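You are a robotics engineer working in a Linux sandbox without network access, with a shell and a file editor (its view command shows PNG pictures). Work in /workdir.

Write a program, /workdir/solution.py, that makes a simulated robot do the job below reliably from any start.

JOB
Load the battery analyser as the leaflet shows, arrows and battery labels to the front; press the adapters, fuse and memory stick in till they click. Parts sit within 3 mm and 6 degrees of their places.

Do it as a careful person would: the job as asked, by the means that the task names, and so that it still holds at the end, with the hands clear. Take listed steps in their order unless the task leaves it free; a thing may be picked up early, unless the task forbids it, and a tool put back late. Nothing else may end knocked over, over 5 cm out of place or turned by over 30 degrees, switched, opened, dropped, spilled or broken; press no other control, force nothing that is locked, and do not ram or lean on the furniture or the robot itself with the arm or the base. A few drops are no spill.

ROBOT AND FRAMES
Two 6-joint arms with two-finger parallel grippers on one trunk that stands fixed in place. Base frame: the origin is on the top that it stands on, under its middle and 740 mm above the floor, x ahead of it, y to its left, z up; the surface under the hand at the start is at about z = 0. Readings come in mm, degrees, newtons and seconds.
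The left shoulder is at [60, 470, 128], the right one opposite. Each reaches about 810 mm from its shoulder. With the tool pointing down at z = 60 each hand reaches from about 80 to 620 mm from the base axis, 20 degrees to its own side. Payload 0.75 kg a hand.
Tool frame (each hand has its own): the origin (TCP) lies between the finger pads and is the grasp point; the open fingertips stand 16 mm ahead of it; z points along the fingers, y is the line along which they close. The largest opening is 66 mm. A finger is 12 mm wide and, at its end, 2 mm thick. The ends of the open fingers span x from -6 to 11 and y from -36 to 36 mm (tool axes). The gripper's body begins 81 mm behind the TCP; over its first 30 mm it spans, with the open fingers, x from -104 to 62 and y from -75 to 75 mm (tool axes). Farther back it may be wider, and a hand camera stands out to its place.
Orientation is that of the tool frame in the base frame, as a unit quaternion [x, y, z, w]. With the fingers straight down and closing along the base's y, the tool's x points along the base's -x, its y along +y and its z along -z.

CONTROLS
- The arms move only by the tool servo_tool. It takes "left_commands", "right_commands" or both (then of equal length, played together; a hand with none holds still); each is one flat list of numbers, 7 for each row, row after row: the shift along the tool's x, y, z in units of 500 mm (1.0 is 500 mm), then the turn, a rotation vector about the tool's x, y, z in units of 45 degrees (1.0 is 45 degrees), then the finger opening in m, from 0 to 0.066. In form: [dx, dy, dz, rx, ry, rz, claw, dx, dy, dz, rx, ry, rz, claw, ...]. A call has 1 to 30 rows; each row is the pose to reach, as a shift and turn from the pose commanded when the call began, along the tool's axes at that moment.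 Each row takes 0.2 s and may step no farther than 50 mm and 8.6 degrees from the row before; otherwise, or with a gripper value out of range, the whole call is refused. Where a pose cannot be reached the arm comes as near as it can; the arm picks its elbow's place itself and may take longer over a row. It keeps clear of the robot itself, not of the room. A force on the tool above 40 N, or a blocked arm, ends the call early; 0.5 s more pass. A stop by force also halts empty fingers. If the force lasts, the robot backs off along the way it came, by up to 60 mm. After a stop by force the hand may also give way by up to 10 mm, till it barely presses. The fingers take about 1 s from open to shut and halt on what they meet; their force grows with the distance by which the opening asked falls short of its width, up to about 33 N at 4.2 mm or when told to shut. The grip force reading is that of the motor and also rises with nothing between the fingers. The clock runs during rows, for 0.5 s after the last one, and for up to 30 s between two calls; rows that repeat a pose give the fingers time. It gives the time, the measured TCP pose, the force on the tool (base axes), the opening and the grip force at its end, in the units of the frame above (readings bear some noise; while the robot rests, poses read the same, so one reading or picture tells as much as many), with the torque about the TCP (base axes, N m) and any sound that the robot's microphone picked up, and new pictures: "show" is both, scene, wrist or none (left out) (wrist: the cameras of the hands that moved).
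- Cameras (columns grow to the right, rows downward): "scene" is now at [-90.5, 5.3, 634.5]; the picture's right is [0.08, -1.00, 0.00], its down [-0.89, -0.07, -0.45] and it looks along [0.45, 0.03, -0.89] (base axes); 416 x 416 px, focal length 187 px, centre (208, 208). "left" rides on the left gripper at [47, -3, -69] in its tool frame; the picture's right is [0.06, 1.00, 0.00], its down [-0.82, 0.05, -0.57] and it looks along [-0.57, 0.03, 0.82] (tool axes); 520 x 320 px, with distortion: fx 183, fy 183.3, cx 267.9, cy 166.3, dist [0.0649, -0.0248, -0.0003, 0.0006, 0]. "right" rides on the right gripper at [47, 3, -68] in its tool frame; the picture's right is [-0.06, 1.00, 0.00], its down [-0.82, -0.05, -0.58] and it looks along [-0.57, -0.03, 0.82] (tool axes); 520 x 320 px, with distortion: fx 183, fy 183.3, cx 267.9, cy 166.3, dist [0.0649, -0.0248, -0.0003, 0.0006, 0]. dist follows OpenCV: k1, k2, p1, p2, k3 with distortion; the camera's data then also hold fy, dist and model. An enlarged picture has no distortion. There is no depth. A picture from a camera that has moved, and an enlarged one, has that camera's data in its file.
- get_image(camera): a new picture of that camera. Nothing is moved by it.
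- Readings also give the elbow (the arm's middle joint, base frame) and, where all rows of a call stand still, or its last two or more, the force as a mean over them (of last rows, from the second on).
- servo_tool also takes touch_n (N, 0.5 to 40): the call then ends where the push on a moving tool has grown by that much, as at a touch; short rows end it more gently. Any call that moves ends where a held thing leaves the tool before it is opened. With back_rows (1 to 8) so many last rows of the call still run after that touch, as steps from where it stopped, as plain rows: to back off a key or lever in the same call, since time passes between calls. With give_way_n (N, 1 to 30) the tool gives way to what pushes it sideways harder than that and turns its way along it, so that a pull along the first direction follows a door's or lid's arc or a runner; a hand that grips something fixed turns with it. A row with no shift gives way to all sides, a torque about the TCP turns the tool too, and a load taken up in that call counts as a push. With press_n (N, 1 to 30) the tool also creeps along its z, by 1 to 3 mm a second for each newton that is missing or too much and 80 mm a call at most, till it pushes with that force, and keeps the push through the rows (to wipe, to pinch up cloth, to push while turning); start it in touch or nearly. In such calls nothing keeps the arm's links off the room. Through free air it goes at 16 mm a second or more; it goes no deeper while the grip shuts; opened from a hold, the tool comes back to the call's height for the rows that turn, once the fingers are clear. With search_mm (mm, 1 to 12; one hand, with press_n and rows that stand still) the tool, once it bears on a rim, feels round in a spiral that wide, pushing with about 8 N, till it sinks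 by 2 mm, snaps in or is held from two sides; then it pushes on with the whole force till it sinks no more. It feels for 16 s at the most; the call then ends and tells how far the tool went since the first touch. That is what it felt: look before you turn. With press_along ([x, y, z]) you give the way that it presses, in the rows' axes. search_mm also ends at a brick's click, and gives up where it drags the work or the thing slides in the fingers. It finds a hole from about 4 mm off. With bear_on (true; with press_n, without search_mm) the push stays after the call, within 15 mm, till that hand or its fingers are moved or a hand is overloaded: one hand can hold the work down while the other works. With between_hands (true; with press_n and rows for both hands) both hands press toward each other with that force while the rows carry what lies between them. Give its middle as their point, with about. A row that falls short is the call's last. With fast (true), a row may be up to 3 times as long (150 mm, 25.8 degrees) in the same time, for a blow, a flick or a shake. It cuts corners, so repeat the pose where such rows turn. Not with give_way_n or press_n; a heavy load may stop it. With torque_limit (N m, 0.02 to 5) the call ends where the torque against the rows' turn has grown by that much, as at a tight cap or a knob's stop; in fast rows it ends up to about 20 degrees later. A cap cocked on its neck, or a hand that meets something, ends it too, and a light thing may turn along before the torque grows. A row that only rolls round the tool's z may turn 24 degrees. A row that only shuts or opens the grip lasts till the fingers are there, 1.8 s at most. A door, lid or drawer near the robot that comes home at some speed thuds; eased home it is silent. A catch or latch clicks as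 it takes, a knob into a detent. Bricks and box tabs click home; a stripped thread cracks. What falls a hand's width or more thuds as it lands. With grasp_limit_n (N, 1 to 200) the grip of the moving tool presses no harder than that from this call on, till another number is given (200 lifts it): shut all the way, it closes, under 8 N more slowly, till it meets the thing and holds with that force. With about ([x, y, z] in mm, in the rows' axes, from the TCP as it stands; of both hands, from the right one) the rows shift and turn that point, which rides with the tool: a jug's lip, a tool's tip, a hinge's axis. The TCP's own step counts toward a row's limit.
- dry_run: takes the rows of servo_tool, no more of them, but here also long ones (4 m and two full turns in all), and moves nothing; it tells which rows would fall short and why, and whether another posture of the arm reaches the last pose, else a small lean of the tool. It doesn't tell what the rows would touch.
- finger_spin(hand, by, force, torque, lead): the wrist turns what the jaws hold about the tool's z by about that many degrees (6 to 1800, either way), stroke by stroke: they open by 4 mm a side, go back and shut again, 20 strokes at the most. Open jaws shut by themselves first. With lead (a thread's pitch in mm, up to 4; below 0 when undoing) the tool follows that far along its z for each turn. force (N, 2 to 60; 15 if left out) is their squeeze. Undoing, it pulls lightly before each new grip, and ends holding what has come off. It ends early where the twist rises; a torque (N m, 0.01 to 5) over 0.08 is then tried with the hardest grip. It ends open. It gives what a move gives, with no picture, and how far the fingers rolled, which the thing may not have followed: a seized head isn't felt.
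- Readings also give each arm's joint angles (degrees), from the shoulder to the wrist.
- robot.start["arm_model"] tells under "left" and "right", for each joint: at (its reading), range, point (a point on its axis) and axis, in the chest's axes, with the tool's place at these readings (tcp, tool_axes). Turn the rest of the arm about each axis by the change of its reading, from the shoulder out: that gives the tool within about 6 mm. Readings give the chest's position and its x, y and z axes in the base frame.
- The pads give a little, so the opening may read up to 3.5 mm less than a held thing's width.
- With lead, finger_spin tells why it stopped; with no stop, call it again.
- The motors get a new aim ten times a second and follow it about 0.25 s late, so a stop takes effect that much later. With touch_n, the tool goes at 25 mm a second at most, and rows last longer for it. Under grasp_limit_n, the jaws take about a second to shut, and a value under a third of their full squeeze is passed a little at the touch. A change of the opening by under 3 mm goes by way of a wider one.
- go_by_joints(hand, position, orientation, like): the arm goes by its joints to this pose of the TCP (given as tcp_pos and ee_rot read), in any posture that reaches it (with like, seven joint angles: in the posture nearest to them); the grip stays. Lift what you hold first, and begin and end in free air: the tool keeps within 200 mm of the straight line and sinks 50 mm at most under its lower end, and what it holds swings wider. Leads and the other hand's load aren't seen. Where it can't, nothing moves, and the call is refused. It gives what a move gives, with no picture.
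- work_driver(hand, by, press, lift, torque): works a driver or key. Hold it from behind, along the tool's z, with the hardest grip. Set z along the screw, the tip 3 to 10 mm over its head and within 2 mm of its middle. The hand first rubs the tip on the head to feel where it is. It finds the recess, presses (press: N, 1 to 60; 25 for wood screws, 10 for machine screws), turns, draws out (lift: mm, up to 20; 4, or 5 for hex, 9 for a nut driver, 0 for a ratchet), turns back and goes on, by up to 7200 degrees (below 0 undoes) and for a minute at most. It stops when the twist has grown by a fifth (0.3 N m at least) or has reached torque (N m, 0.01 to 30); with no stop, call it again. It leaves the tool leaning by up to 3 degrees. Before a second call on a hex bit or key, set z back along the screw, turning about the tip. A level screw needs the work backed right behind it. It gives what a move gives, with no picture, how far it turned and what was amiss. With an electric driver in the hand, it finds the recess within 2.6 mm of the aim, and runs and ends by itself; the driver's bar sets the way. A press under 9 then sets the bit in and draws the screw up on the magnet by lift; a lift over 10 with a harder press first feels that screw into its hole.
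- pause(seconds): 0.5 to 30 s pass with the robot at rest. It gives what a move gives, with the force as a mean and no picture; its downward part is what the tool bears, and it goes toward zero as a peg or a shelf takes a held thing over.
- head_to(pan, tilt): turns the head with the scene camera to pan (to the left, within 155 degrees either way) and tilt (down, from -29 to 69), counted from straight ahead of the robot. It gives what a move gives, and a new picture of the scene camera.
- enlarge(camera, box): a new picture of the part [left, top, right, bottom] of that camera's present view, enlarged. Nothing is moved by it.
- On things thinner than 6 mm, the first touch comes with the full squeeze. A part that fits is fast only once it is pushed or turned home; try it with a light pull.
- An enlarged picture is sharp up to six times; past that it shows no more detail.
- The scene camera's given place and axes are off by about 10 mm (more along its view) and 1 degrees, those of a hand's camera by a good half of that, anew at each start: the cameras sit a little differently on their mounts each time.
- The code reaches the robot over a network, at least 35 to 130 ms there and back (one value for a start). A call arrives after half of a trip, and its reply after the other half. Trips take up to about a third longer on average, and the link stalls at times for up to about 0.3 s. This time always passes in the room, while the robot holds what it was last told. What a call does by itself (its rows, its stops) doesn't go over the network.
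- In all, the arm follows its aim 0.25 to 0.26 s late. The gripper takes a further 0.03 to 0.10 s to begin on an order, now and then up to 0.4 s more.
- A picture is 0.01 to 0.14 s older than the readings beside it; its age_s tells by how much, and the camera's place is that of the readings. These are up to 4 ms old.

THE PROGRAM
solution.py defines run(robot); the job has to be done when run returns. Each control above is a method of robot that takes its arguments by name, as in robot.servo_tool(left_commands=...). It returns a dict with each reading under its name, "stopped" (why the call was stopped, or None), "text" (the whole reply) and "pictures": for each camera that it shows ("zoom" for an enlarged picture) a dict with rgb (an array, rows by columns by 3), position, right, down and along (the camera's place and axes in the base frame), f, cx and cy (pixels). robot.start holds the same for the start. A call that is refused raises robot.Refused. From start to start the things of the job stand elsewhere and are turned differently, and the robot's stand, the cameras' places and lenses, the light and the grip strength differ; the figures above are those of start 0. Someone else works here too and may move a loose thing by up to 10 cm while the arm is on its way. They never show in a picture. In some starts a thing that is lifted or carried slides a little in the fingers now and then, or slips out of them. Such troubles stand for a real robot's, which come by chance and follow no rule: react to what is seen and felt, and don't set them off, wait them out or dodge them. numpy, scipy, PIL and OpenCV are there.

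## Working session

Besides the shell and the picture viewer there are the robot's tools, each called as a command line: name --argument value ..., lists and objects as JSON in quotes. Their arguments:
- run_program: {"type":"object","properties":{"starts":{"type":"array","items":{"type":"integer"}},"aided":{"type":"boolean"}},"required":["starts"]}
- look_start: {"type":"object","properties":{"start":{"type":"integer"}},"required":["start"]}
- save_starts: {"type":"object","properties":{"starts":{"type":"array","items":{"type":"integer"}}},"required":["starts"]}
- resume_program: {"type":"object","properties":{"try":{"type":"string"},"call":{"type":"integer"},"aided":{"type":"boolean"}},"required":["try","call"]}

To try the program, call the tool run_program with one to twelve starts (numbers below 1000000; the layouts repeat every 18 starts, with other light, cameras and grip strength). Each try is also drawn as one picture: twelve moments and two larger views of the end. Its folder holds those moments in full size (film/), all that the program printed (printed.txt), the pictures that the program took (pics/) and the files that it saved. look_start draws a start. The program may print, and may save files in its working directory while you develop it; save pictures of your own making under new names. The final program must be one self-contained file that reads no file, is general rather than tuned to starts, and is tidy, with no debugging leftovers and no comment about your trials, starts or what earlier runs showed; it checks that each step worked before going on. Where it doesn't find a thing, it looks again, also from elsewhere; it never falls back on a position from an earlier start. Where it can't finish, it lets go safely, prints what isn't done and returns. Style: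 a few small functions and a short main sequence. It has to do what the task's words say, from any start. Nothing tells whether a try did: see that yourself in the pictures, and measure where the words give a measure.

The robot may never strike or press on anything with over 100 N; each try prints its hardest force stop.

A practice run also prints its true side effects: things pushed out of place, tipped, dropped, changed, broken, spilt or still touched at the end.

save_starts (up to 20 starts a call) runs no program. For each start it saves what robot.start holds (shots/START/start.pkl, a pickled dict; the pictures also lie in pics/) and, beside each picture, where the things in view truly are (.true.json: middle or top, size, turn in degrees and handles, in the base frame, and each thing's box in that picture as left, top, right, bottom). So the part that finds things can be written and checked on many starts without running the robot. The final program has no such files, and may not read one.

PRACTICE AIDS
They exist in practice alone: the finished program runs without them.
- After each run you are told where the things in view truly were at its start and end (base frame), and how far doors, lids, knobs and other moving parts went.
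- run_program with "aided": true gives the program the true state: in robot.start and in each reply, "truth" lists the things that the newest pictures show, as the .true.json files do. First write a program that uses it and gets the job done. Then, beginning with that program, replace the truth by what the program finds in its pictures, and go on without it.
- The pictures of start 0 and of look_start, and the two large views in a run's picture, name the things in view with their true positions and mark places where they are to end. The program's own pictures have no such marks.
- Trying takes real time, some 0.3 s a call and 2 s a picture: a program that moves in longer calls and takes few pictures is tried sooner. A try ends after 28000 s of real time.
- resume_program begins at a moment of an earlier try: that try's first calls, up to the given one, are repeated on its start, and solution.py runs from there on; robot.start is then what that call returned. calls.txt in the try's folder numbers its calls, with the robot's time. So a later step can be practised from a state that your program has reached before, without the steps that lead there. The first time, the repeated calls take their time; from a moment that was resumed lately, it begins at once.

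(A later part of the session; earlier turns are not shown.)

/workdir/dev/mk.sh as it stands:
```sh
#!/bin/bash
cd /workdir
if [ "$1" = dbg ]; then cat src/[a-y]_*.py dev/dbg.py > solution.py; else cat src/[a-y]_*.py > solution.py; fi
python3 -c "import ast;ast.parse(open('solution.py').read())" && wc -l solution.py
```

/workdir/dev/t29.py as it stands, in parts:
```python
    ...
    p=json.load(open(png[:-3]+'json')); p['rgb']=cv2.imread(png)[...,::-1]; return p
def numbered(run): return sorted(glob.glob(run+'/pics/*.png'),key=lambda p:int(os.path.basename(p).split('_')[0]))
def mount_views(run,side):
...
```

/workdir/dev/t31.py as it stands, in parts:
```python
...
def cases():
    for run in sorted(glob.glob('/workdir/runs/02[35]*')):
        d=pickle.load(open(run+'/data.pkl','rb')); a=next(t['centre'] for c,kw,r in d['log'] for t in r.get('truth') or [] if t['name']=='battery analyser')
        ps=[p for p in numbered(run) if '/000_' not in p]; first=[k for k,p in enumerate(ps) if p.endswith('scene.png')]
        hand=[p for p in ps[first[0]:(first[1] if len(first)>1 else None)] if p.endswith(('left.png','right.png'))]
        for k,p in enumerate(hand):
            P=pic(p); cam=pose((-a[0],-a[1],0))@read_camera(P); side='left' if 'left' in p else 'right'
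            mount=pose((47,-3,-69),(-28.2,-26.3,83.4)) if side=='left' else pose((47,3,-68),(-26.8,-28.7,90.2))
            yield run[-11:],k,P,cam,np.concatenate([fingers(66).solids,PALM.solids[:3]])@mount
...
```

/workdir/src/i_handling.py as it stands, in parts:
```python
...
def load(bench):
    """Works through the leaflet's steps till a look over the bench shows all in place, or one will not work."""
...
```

```bash
cd /workdir; dev/mk.sh; cp solution.py /tmp/final_a.py; grep -nE "truth|pickle|open\(|print\(" solution.py; awk 'length>120' solution.py | wc -l
```

```text
1425 solution.py
1394:            print(f"{part.name}: {setback}" if part else setback)
1421:        print(setback)
1425:    print("not done: " + ", ".join(undone) if undone else "the analyser is loaded")
0
```

run_program --starts '[200,201,202,203,204,205,206,207,208,209,210,211]'

```text
start 200: the program ran to its end; ended at 732 s after 589 calls; force stops 0; side effects: none; picture: runs/038_start200/film.png
truly, at the start (base frame, mm): white battery middle [367.0, -184.0, 36.0], turned -90.0 degrees; black battery middle [292.0, -269.0, 41.0], turned -90.0 degrees; green battery middle [367.0, -269.0, 35.0], turned -90.0 degrees; orange battery middle [292.0, -184.0, 39.0], turned -90.0 degrees; blue adapter middle [196.0, 458.0, 14.0], turned 136.0 degrees; red adapter middle [362.0, 340.0, 22.0], turned 120.0 degrees; yellow adapter middle [422.0, 490.0, 14.0], turned -173.0 degrees; grey adapter middle [220.0, 218.0, 18.0], turned -147.0 degrees; memory stick middle [442.0, -184.0, 34.0], turned -90.0 degrees; battery analyser middle [367.0, 51.0, 40.0], turned -90.0 degrees; analyser board middle [367.0, 51.0, 12.0], turned -90.0 degrees; analyser leaflet middle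 [612.0, 33.0, 133.0], turned -89.0 degrees
truly, at the end (base frame, mm): white battery middle [345.0, 164.0, 100.0], turned -90.0 degrees; black battery middle [346.0, 89.0, 105.0], turned -90.0 degrees; green battery middle [345.0, 14.0, 99.0], turned -90.0 degrees; orange battery middle [345.0, -61.0, 102.0], turned -90.0 degrees; blue adapter middle [345.0, 163.0, 74.0], turned -90.0 degrees; red adapter middle [345.0, 88.0, 74.0], turned -90.0 degrees; yellow adapter middle [345.0, 13.0, 74.0], turned -90.0 degrees; grey adapter middle [345.0, -62.0, 74.0], turned -90.0 degrees; memory stick middle [416.0, -83.0, 86.0], turned -89.0 degrees; blade fuse middle [415.0, -34.0, 74.0], turned -90.0 degrees
the analyser is loaded

start 201: the program ran to its end; ended at 651 s after 453 calls; force stops 0; side effects: none; picture: runs/038_start201/film.png
truly, at the start (base frame, mm): white battery middle [317.0, -234.0, 36.0], turned -90.0 degrees; black battery middle [242.0, -319.0, 41.0], turned -90.0 degrees; green battery middle [317.0, -319.0, 35.0], turned -90.0 degrees; orange battery middle [242.0, -234.0, 39.0], turned -90.0 degrees; blue adapter middle [329.0, 328.0, 22.0], turned -109.0 degrees; red adapter middle [130.0, 275.0, 14.0], turned 153.0 degrees; yellow adapter middle [112.0, 159.0, 14.0], turned 98.0 degrees; grey adapter middle [428.0, 336.0, 22.0], turned 161.0 degrees; memory stick middle [392.0, -234.0, 34.0], turned -90.0 degrees; blade fuse middle [141.0, -181.0, 14.0], turned -141.0 degrees; battery analyser middle [317.0, 1.0, 40.0], turned -90.0 degrees; analyser board middle [317.0, 1.0, 12.0], turned -90.0 degrees; analyser leaflet middle [560.0, -3.0, 133.0], turned -88.0 degrees
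truly, at the end (base frame, mm): white battery middle [295.0, 113.0, 100.0], turned -91.0 degrees; black battery middle [295.0, 40.0, 105.0], turned -90.0 degrees; green battery middle [295.0, -36.0, 99.0], turned -90.0 degrees; orange battery middle [295.0, -111.0, 103.0], turned -90.0 degrees; blue adapter middle [295.0, 114.0, 74.0], turned -90.0 degrees; red adapter middle [295.0, 39.0, 74.0], turned -90.0 degrees; yellow adapter middle [295.0, -36.0, 74.0], turned -90.0 degrees; grey adapter middle [295.0, -111.0, 74.0], turned -90.0 degrees; memory stick middle [365.0, -133.0, 86.0], turned -90.0 degrees; blade fuse middle [365.0, -84.0, 74.0], turned 90.0 degrees
the analyser is loaded

start 202: the program ran to its end; ended at 688 s after 552 calls; force stops 0; side effects: none; picture: runs/038_start202/film.png
truly, at the start (base frame, mm): white battery middle [217.0, -234.0, 36.0], turned -90.0 degrees; black battery middle [142.0, -319.0, 41.0], turned -90.0 degrees; green battery middle [217.0, -319.0, 35.0], turned -90.0 degrees; orange battery middle [142.0, -234.0, 39.0], turned -90.0 degrees; blue adapter middle [351.0, 323.0, 20.0], turned -66.0 degrees; red adapter middle [207.0, 387.0, 19.0], turned -8.0 degrees; yellow adapter middle [151.0, 264.0, 22.0], turned -46.0 degrees; grey adapter middle [88.0, 162.0, 20.0], turned 65.0 degrees; memory stick middle [292.0, -234.0, 34.0], turned -90.0 degrees; blade fuse middle [80.0, -256.0, 5.0], turned 79.0 degrees; analyser leaflet middle [469.0, -33.0, 133.0], turned -88.0 degrees; battery analyser middle [217.0, 1.0, 40.0], turned -90.0 degrees; analyser board middle [217.0, 1.0, 12.0], turned -90.0 degrees
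truly, at the end (base frame, mm): white battery middle [195.0, 113.0, 100.0], turned -90.0 degrees; black battery middle [195.0, 38.0, 105.0], turned -90.0 degrees; green battery middle [195.0, -37.0, 98.0], turned -90.0 degrees; orange battery middle [195.0, -111.0, 102.0], turned -90.0 degrees; blue adapter middle [195.0, 113.0, 74.0], turned -90.0 degrees; red adapter middle [195.0, 38.0, 74.0], turned -90.0 degrees; yellow adapter middle [195.0, -37.0, 74.0], turned -90.0 degrees; grey adapter middle [195.0, -112.0, 74.0], turned -90.0 degrees; memory stick middle [265.0, -134.0, 86.0], turned -90.0 degrees; blade fuse middle [265.0, -84.0, 74.0], turned 90.0 degrees; analyser leaflet middle [469.0, -33.0, 133.0], turned -88.0 degrees
the analyser is loaded

start 203: the program ran to its end; ended at 682 s after 489 calls; force stops 0; side effects: none; picture: runs/038_start203/film.png
truly, at the start (base frame, mm): white battery middle [317.0, -234.0, 36.0], turned -90.0 degrees; black battery middle [242.0, -319.0, 41.0], turned -90.0 degrees; green battery middle [317.0, -319.0, 35.0], turned -90.0 degrees; orange battery middle [242.0, -234.0, 39.0], turned -90.0 degrees; blue adapter middle [377.0, 391.0, 19.0], turned 132.0 degrees; red adapter middle [208.0, 130.0, 22.0], turned -93.0 degrees; yellow adapter middle [262.0, 325.0, 22.0], turned -139.0 degrees; grey adapter middle [289.0, 412.0, 14.0], turned 45.0 degrees; memory stick middle [392.0, -234.0, 34.0], turned -90.0 degrees; blade fuse middle [282.0, -445.0, 14.0], turned 124.0 degrees; battery analyser middle [317.0, 1.0, 40.0], turned -90.0 degrees; analyser board middle [317.0, 1.0, 12.0], turned -90.0 degrees; analyser leaflet middle [573.0, 25.0, 133.0], turned -91.0 degrees
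truly, at the end (base frame, mm): white battery middle [296.0, 114.0, 100.0], turned -90.0 degrees; black battery middle [296.0, 39.0, 105.0], turned -90.0 degrees; green battery middle [296.0, -36.0, 99.0], turned -90.0 degrees; orange battery middle [295.0, -111.0, 103.0], turned -90.0 degrees; blue adapter middle [296.0, 113.0, 74.0], turned -90.0 degrees; red adapter middle [296.0, 38.0, 74.0], turned -90.0 degrees; yellow adapter middle [296.0, -37.0, 74.0], turned -90.0 degrees; grey adapter middle [296.0, -112.0, 74.0], turned -90.0 degrees; memory stick middle [366.0, -133.0, 86.0], turned -90.0 degrees; blade fuse middle [366.0, -84.0, 74.0], turned 90.0 degrees
the analyser is loaded

start 204: the program ran to its end; ended at 590 s after 452 calls; force stops 0; side effects: none; picture: runs/038_start204/film.png
truly, at the start (base frame, mm): white battery middle [317.0, -184.0, 36.0], turned -90.0 degrees; black battery middle [242.0, -269.0, 41.0], turned -90.0 degrees; green battery middle [317.0, -269.0, 35.0], turned -90.0 degrees; orange battery middle [242.0, -184.0, 39.0], turned -90.0 degrees; blue adapter middle [357.0, 281.0, 22.0], turned -90.0 degrees; red adapter middle [122.0, 194.0, 14.0], turned -117.0 degrees; yellow adapter middle [436.0, 369.0, 22.0], turned 119.0 degrees; grey adapter middle [273.0, 472.0, 14.0], turned -134.0 degrees; memory stick middle [392.0, -184.0, 34.0], turned -90.0 degrees; blade fuse middle [267.0, -365.0, 14.0], turned 123.0 degrees; battery analyser middle [317.0, 51.0, 40.0], turned -90.0 degrees; analyser board middle [317.0, 51.0, 12.0], turned -90.0 degrees; analyser leaflet middle [568.0, 34.0, 133.0], turned -87.0 degrees
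truly, at the end (base frame, mm): white battery middle [295.0, 164.0, 100.0], turned -90.0 degrees; black battery middle [295.0, 89.0, 105.0], turned -90.0 degrees; green battery middle [296.0, 14.0, 99.0], turned -90.0 degrees; orange battery middle [296.0, -61.0, 103.0], turned -90.0 degrees; blue adapter middle [295.0, 164.0, 74.0], turned -90.0 degrees; red adapter middle [295.0, 89.0, 74.0], turned -90.0 degrees; yellow adapter middle [295.0, 14.0, 74.0], turned -89.0 degrees; grey adapter middle [295.0, -61.0, 74.0], turned -90.0 degrees; memory stick middle [366.0, -84.0, 86.0], turned -90.0 degrees; blade fuse middle [365.0, -34.0, 74.0], turned 90.0 degrees; battery analyser middle [317.0, 51.0, 40.0], turned -90.0 degrees
the analyser is loaded

start 205: the program ran to its end; ended at 681 s after 457 calls; force stops 0; side effects: none; picture: runs/038_start205/film.png
truly, at the start (base frame, mm): white battery middle [317.0, -234.0, 36.0], turned -90.0 degrees; black battery middle [242.0, -319.0, 41.0], turned -90.0 degrees; green battery middle [317.0, -319.0, 35.0], turned -90.0 degrees; orange battery middle [242.0, -234.0, 39.0], turned -90.0 degrees; blue adapter middle [178.0, 203.0, 19.0], turned 156.0 degrees; red adapter middle [425.0, 381.0, 20.0], turned -118.0 degrees; yellow adapter middle [172.0, 335.0, 19.0], turned -27.0 degrees; grey adapter middle [296.0, 283.0, 22.0], turned 76.0 degrees; memory stick middle [392.0, -234.0, 34.0], turned -90.0 degrees; blade fuse middle [487.0, -310.0, 14.0], turned -99.0 degrees; battery analyser middle [317.0, 1.0, 40.0], turned -90.0 degrees; analyser board middle [317.0, 1.0, 12.0], turned -90.0 degrees; analyser leaflet middle [569.0, 1.0, 133.0], turned -89.0 degrees
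truly, at the end (base frame, mm): white battery middle [295.0, 112.0, 100.0], turned -90.0 degrees; black battery middle [295.0, 38.0, 105.0], turned -90.0 degrees; green battery middle [296.0, -37.0, 98.0], turned -90.0 degrees; orange battery middle [296.0, -112.0, 102.0], turned -90.0 degrees; blue adapter middle [296.0, 113.0, 74.0], turned -90.0 degrees; red adapter middle [296.0, 38.0, 74.0], turned -90.0 degrees; yellow adapter middle [296.0, -37.0, 74.0], turned -90.0 degrees; grey adapter middle [296.0, -112.0, 74.0], turned -90.0 degrees; memory stick middle [366.0, -135.0, 86.0], turned -90.0 degrees; blade fuse middle [366.0, -85.0, 74.0], turned -90.0 degrees
grey adapter: it is not where it was seen
the analyser is loaded

start 206: the program ran to its end; ended at 603 s after 433 calls; force stops 0; side effects: none; picture: runs/038_start206/film.png
truly, at the start (base frame, mm): white battery middle [317.0, -184.0, 36.0], turned -90.0 degrees; black battery middle [242.0, -269.0, 41.0], turned -90.0 degrees; green battery middle [317.0, -269.0, 35.0], turned -90.0 degrees; orange battery middle [242.0, -184.0, 39.0], turned -90.0 degrees; blue adapter middle [181.0, 203.0, 19.0], turned -85.0 degrees; red adapter middle [313.0, 295.0, 22.0], turned -104.0 degrees; yellow adapter middle [170.0, 278.0, 18.0], turned 158.0 degrees; grey adapter middle [389.0, 415.0, 22.0], turned -136.0 degrees; memory stick middle [392.0, -184.0, 34.0], turned -90.0 degrees; blade fuse middle [425.0, -204.0, 22.0], turned 167.0 degrees; battery analyser middle [317.0, 51.0, 40.0], turned -90.0 degrees; analyser board middle [317.0, 51.0, 12.0], turned -90.0 degrees; analyser leaflet middle [557.0, 51.0, 133.0], turned -90.0 degrees
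truly, at the end (base frame, mm): white battery middle [296.0, 164.0, 100.0], turned -90.0 degrees; black battery middle [296.0, 89.0, 105.0], turned -90.0 degrees; green battery middle [296.0, 14.0, 99.0], turned -90.0 degrees; orange battery middle [296.0, -61.0, 102.0], turned -90.0 degrees; blue adapter middle [296.0, 164.0, 74.0], turned -90.0 degrees; red adapter middle [296.0, 89.0, 74.0], turned -90.0 degrees; yellow adapter middle [296.0, 14.0, 74.0], turned -90.0 degrees; grey adapter middle [296.0, -61.0, 74.0], turned -90.0 degrees; memory stick middle [366.0, -83.0, 86.0], turned -90.0 degrees; blade fuse middle [366.0, -34.0, 74.0], turned 90.0 degrees; battery analyser middle [318.0, 51.0, 40.0], turned -90.0 degrees
the analyser is loaded

start 207: the program ran to its end; ended at 636 s after 452 calls; force stops 0; side effects: none; picture: runs/038_start207/film.png
truly, at the start (base frame, mm): white battery middle [317.0, -234.0, 36.0], turned -90.0 degrees; black battery middle [242.0, -319.0, 41.0], turned -90.0 degrees; green battery middle [317.0, -319.0, 35.0], turned -90.0 degrees; orange battery middle [242.0, -234.0, 39.0], turned -90.0 degrees; blue adapter middle [336.0, 339.0, 22.0], turned -11.0 degrees; red adapter middle [383.0, 427.0, 14.0], turned 146.0 degrees; yellow adapter middle [222.0, 233.0, 22.0], turned 99.0 degrees; grey adapter middle [421.0, 327.0, 22.0], turned -71.0 degrees; memory stick middle [392.0, -234.0, 34.0], turned -90.0 degrees; blade fuse middle [264.0, -386.0, 14.0], turned 130.0 degrees; battery analyser middle [317.0, 1.0, 40.0], turned -90.0 degrees; analyser board middle [317.0, 1.0, 12.0], turned -90.0 degrees; analyser leaflet middle [571.0, 27.0, 133.0], turned -91.0 degrees
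truly, at the end (base frame, mm): white battery middle [296.0, 114.0, 100.0], turned -90.0 degrees; black battery middle [296.0, 39.0, 105.0], turned -90.0 degrees; green battery middle [296.0, -36.0, 99.0], turned -90.0 degrees; orange battery middle [296.0, -111.0, 103.0], turned -90.0 degrees; blue adapter middle [295.0, 113.0, 74.0], turned -90.0 degrees; red adapter middle [296.0, 39.0, 74.0], turned -90.0 degrees; yellow adapter middle [296.0, -36.0, 74.0], turned -90.0 degrees; grey adapter middle [296.0, -111.0, 74.0], turned -90.0 degrees; memory stick middle [366.0, -134.0, 86.0], turned -89.0 degrees; blade fuse middle [366.0, -84.0, 74.0], turned 90.0 degrees
the analyser is loaded

start 208: the program ran to its end; ended at 675 s after 481 calls; force stops 0; side effects: none; picture: runs/038_start208/film.png
truly, at the start (base frame, mm): white battery middle [317.0, -234.0, 36.0], turned -90.0 degrees; black battery middle [242.0, -319.0, 41.0], turned -90.0 degrees; green battery middle [317.0, -319.0, 35.0], turned -90.0 degrees; orange battery middle [242.0, -234.0, 39.0], turned -90.0 degrees; blue adapter middle [355.0, 245.0, 22.0], turned 165.0 degrees; red adapter middle [432.0, 324.0, 22.0], turned -29.0 degrees; yellow adapter middle [345.0, 369.0, 22.0], turned -121.0 degrees; grey adapter middle [167.0, 241.0, 18.0], turned 151.0 degrees; memory stick middle [392.0, -234.0, 34.0], turned -90.0 degrees; blade fuse middle [284.0, -392.0, 14.0], turned 144.0 degrees; battery analyser middle [317.0, 1.0, 40.0], turned -90.0 degrees; analyser board middle [317.0, 1.0, 12.0], turned -90.0 degrees; analyser leaflet middle [576.0, -23.0, 133.0], turned -92.0 degrees
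truly, at the end (base frame, mm): white battery middle [295.0, 114.0, 100.0], turned -90.0 degrees; black battery middle [295.0, 39.0, 105.0], turned -90.0 degrees; green battery middle [295.0, -37.0, 98.0], turned -90.0 degrees; orange battery middle [295.0, -112.0, 102.0], turned -90.0 degrees; blue adapter middle [295.0, 113.0, 74.0], turned -90.0 degrees; red adapter middle [295.0, 38.0, 74.0], turned -90.0 degrees; yellow adapter middle [295.0, -37.0, 74.0], turned -90.0 degrees; grey adapter middle [295.0, -112.0, 74.0], turned -90.0 degrees; memory stick middle [365.0, -134.0, 86.0], turned -90.0 degrees; blade fuse middle [365.0, -84.0, 74.0], turned 90.0 degrees
the analyser is loaded

start 209: the program ran to its end; ended at 649 s after 470 calls; force stops 0; side effects: none; picture: runs/038_start209/film.png
truly, at the start (base frame, mm): white battery middle [267.0, -184.0, 36.0], turned -90.0 degrees; black battery middle [192.0, -269.0, 41.0], turned -90.0 degrees; green battery middle [267.0, -269.0, 35.0], turned -90.0 degrees; orange battery middle [192.0, -184.0, 39.0], turned -90.0 degrees; blue adapter middle [142.0, 208.0, 21.0], turned -36.0 degrees; red adapter middle [379.0, 413.0, 22.0], turned 7.0 degrees; yellow adapter middle [392.0, 337.0, 21.0], turned -140.0 degrees; grey adapter middle [210.0, 379.0, 22.0], turned 151.0 degrees; memory stick middle [342.0, -184.0, 34.0], turned -90.0 degrees; blade fuse middle [312.0, -377.0, 14.0], turned -59.0 degrees; battery analyser middle [267.0, 51.0, 40.0], turned -90.0 degrees; analyser leaflet middle [507.0, 35.0, 133.0], turned -91.0 degrees; analyser board middle [267.0, 51.0, 12.0], turned -90.0 degrees
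truly, at the end (base frame, mm): white battery middle [245.0, 164.0, 100.0], turned -90.0 degrees; black battery middle [246.0, 89.0, 105.0], turned -90.0 degrees; green battery middle [246.0, 14.0, 98.0], turned -90.0 degrees; orange battery middle [245.0, -61.0, 102.0], turned -91.0 degrees; blue adapter middle [245.0, 164.0, 74.0], turned -90.0 degrees; red adapter middle [245.0, 89.0, 74.0], turned -90.0 degrees; yellow adapter middle [245.0, 14.0, 74.0], turned -90.0 degrees; grey adapter middle [245.0, -61.0, 74.0], turned -90.0 degrees; memory stick middle [315.0, -83.0, 86.0], turned -90.0 degrees; blade fuse middle [315.0, -34.0, 74.0], turned -91.0 degrees
the analyser is loaded

start 210: the program ran to its end; ended at 724 s after 496 calls; force stops 0; side effects: none; picture: runs/038_start210/film.png
truly, at the start (base frame, mm): white battery middle [317.0, -234.0, 36.0], turned -90.0 degrees; black battery middle [242.0, -319.0, 41.0], turned -90.0 degrees; green battery middle [317.0, -319.0, 35.0], turned -90.0 degrees; orange battery middle [242.0, -234.0, 39.0], turned -90.0 degrees; blue adapter middle [426.0, 366.0, 22.0], turned -17.0 degrees; red adapter middle [227.0, 334.0, 22.0], turned 141.0 degrees; yellow adapter middle [109.0, 197.0, 14.0], turned 43.0 degrees; grey adapter middle [372.0, 248.0, 22.0], turned 72.0 degrees; memory stick middle [392.0, -234.0, 34.0], turned -90.0 degrees; blade fuse middle [143.0, -63.0, 14.0], turned -150.0 degrees; battery analyser middle [317.0, 1.0, 40.0], turned -90.0 degrees; analyser board middle [317.0, 1.0, 12.0], turned -90.0 degrees; analyser leaflet middle [578.0, -1.0, 133.0], turned -91.0 degrees
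truly, at the end (base frame, mm): white battery middle [296.0, 113.0, 100.0], turned -90.0 degrees; black battery middle [296.0, 39.0, 105.0], turned -90.0 degrees; green battery middle [296.0, -37.0, 99.0], turned -90.0 degrees; orange battery middle [296.0, -112.0, 102.0], turned -90.0 degrees; blue adapter middle [296.0, 113.0, 74.0], turned -90.0 degrees; red adapter middle [296.0, 38.0, 74.0], turned -90.0 degrees; yellow adapter middle [296.0, -37.0, 74.0], turned -90.0 degrees; grey adapter middle [296.0, -112.0, 74.0], turned -90.0 degrees; memory stick middle [366.0, -134.0, 86.0], turned -90.0 degrees; blade fuse middle [366.0, -84.0, 74.0], turned 90.0 degrees
the analyser is loaded

start 211: the program ran to its end; ended at 625 s after 416 calls; force stops 0; side effects: none; picture: runs/038_start211/film.png
truly, at the start (base frame, mm): white battery middle [367.0, -184.0, 36.0], turned -90.0 degrees; black battery middle [292.0, -269.0, 41.0], turned -90.0 degrees; green battery middle [367.0, -269.0, 35.0], turned -90.0 degrees; orange battery middle [292.0, -184.0, 39.0], turned -90.0 degrees; blue adapter middle [239.0, 210.0, 20.0], turned 2.0 degrees; red adapter middle [228.0, 359.0, 19.0], turned -64.0 degrees; yellow adapter middle [362.0, 276.0, 22.0], turned -66.0 degrees; grey adapter middle [454.0, 313.0, 22.0], turned -152.0 degrees; memory stick middle [442.0, -184.0, 34.0], turned -90.0 degrees; blade fuse middle [484.0, -16.0, 22.0], turned -54.0 degrees; battery analyser middle [367.0, 51.0, 40.0], turned -90.0 degrees; analyser board middle [367.0, 51.0, 12.0], turned -90.0 degrees; analyser leaflet middle [613.0, 76.0, 133.0], turned -91.0 degrees
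truly, at the end (base frame, mm): white battery middle [346.0, 163.0, 100.0], turned -90.0 degrees; black battery middle [346.0, 87.0, 105.0], turned -90.0 degrees; green battery middle [345.0, 12.0, 98.0], turned -90.0 degrees; orange battery middle [345.0, -62.0, 103.0], turned -90.0 degrees; blue adapter middle [346.0, 163.0, 74.0], turned -90.0 degrees; red adapter middle [346.0, 88.0, 74.0], turned -90.0 degrees; yellow adapter middle [346.0, 13.0, 74.0], turned -90.0 degrees; grey adapter middle [346.0, -62.0, 74.0], turned -90.0 degrees; memory stick middle [416.0, -84.0, 86.0], turned -90.0 degrees; blade fuse middle [416.0, -34.0, 74.0], turned -90.0 degrees; battery analyser middle [368.0, 50.0, 40.0], turned -90.0 degrees
the analyser is loaded
```

```bash
cd /workdir; cmp solution.py /tmp/final_a.py && echo same; ls runs/038_start200 runs/038_start200/film; for r in runs/038_*; do echo $r $(cat $r/printed.txt | tr '\n' '|'); done; head -5 runs/038_start200/calls.txt
```

```text
same
runs/038_start200:
calls.txt
film
film.png
pics
printed.txt
solution.py

runs/038_start200/film:
00_0s.png
01_52s.png
02_104s.png
03_186s.png
04_262s.png
05_366s.png
06_439s.png
07_493s.png
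08_542s.png
09_633s.png
10_690s.png
11_732s.png
runs/038_start200 the analyser is loaded|
runs/038_start201 the analyser is loaded|
runs/038_start202 the analyser is loaded|
runs/038_start203 the analyser is loaded|
runs/038_start204 the analyser is loaded|
runs/038_start205 grey adapter: it is not where it was seen|the analyser is loaded|
runs/038_start206 the analyser is loaded|
runs/038_start207 the analyser is loaded|
runs/038_start208 the analyser is loaded|
runs/038_start209 the analyser is loaded|
runs/038_start210 the analyser is loaded|
runs/038_start211 the analyser is loaded|
1 3.0 s servo_tool
2 4.0 s servo_tool
3 4.2 s get_image
4 4.3 s enlarge
5 6.9 s servo_tool
```

View /workdir/runs/038_start202/film.png

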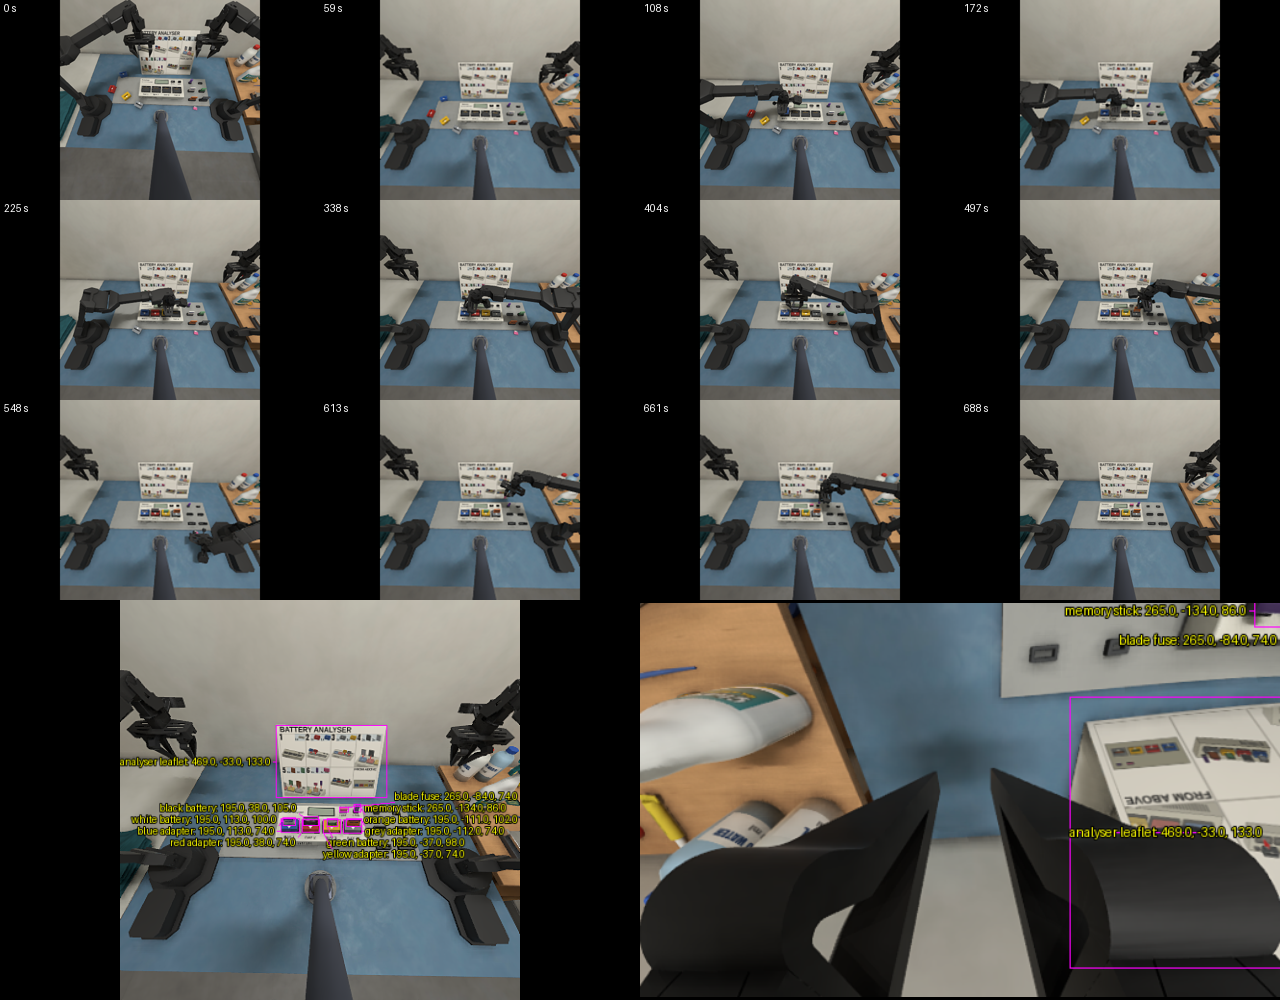

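```bash
cd /workdir; cat > dev/endviews.py <<'E'
import glob,sys,json,numpy as np,cv2
from PIL import Image
# the analyser as the last survey's enlarged tiles show it
CEN={0:(317,1),1:(267,51),2:(367,51),3:(317,1),4:(217,1),5:(317,1),6:(317,51),7:(317,1),8:(317,51),9:(317,1),10:(317,1),11:(267,51),12:(317,1),13:(367,51),14:(367,51),15:(217,1),16:(217,1),17:(217,1)}
ims=[]
for r in sorted(glob.glob(f'/workdir/runs/{sys.argv[1]}_*')):
    fs=sorted(glob.glob(r+'/pics/*.png'),key=lambda f:int(f.split('/')[-1].split('_')[0]))
    k=max(i for i,f in enumerate(fs) if f.endswith('scene.png')); n=int(r.split('start')[1]); cx,cy=CEN[n%18]
    P=None; out=np.zeros((230,620,3),np.uint8)
    for f in fs[k+1:]:
        d=json.load(open(f[:-3]+'json')); im=np.array(Image.open(f).convert('RGB'))
        if P is None:
            q=np.array([cx,cy,75])-d['position']; z=q@d['along']; P=np.array([q@d['right'],q@d['down']])/z; s=z/600
        u,v=np.meshgrid((np.arange(620)-310)/1000/s+P[0],(np.arange(230)-115)/1000/s+P[1])
        mx,my=(u*d['f']+d['cx']-.5).astype('f4'),(v*d['f']+d['cy']-.5).astype('f4')
        ok=(mx>-.6)&(my>-.6)&(mx<im.shape[1]-.4)&(my<im.shape[0]-.4)
        out[ok]=cv2.remap(im,mx,my,cv2.INTER_CUBIC,borderMode=cv2.BORDER_REPLICATE)[ok]
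    cv2.putText(out,str(n),(4,18),0,.6,(255,255,0),2); ims.append(out)
ims+=[ims[0]*0]*(-len(ims)%2)
cv2.imwrite('/workdir/view/ends.png',np.vstack([np.hstack(ims[i:i+2]) for i in range(0,len(ims),2)])[...,::-1])
E
python3 dev/endviews.py 038
```

```text
(no output)
```

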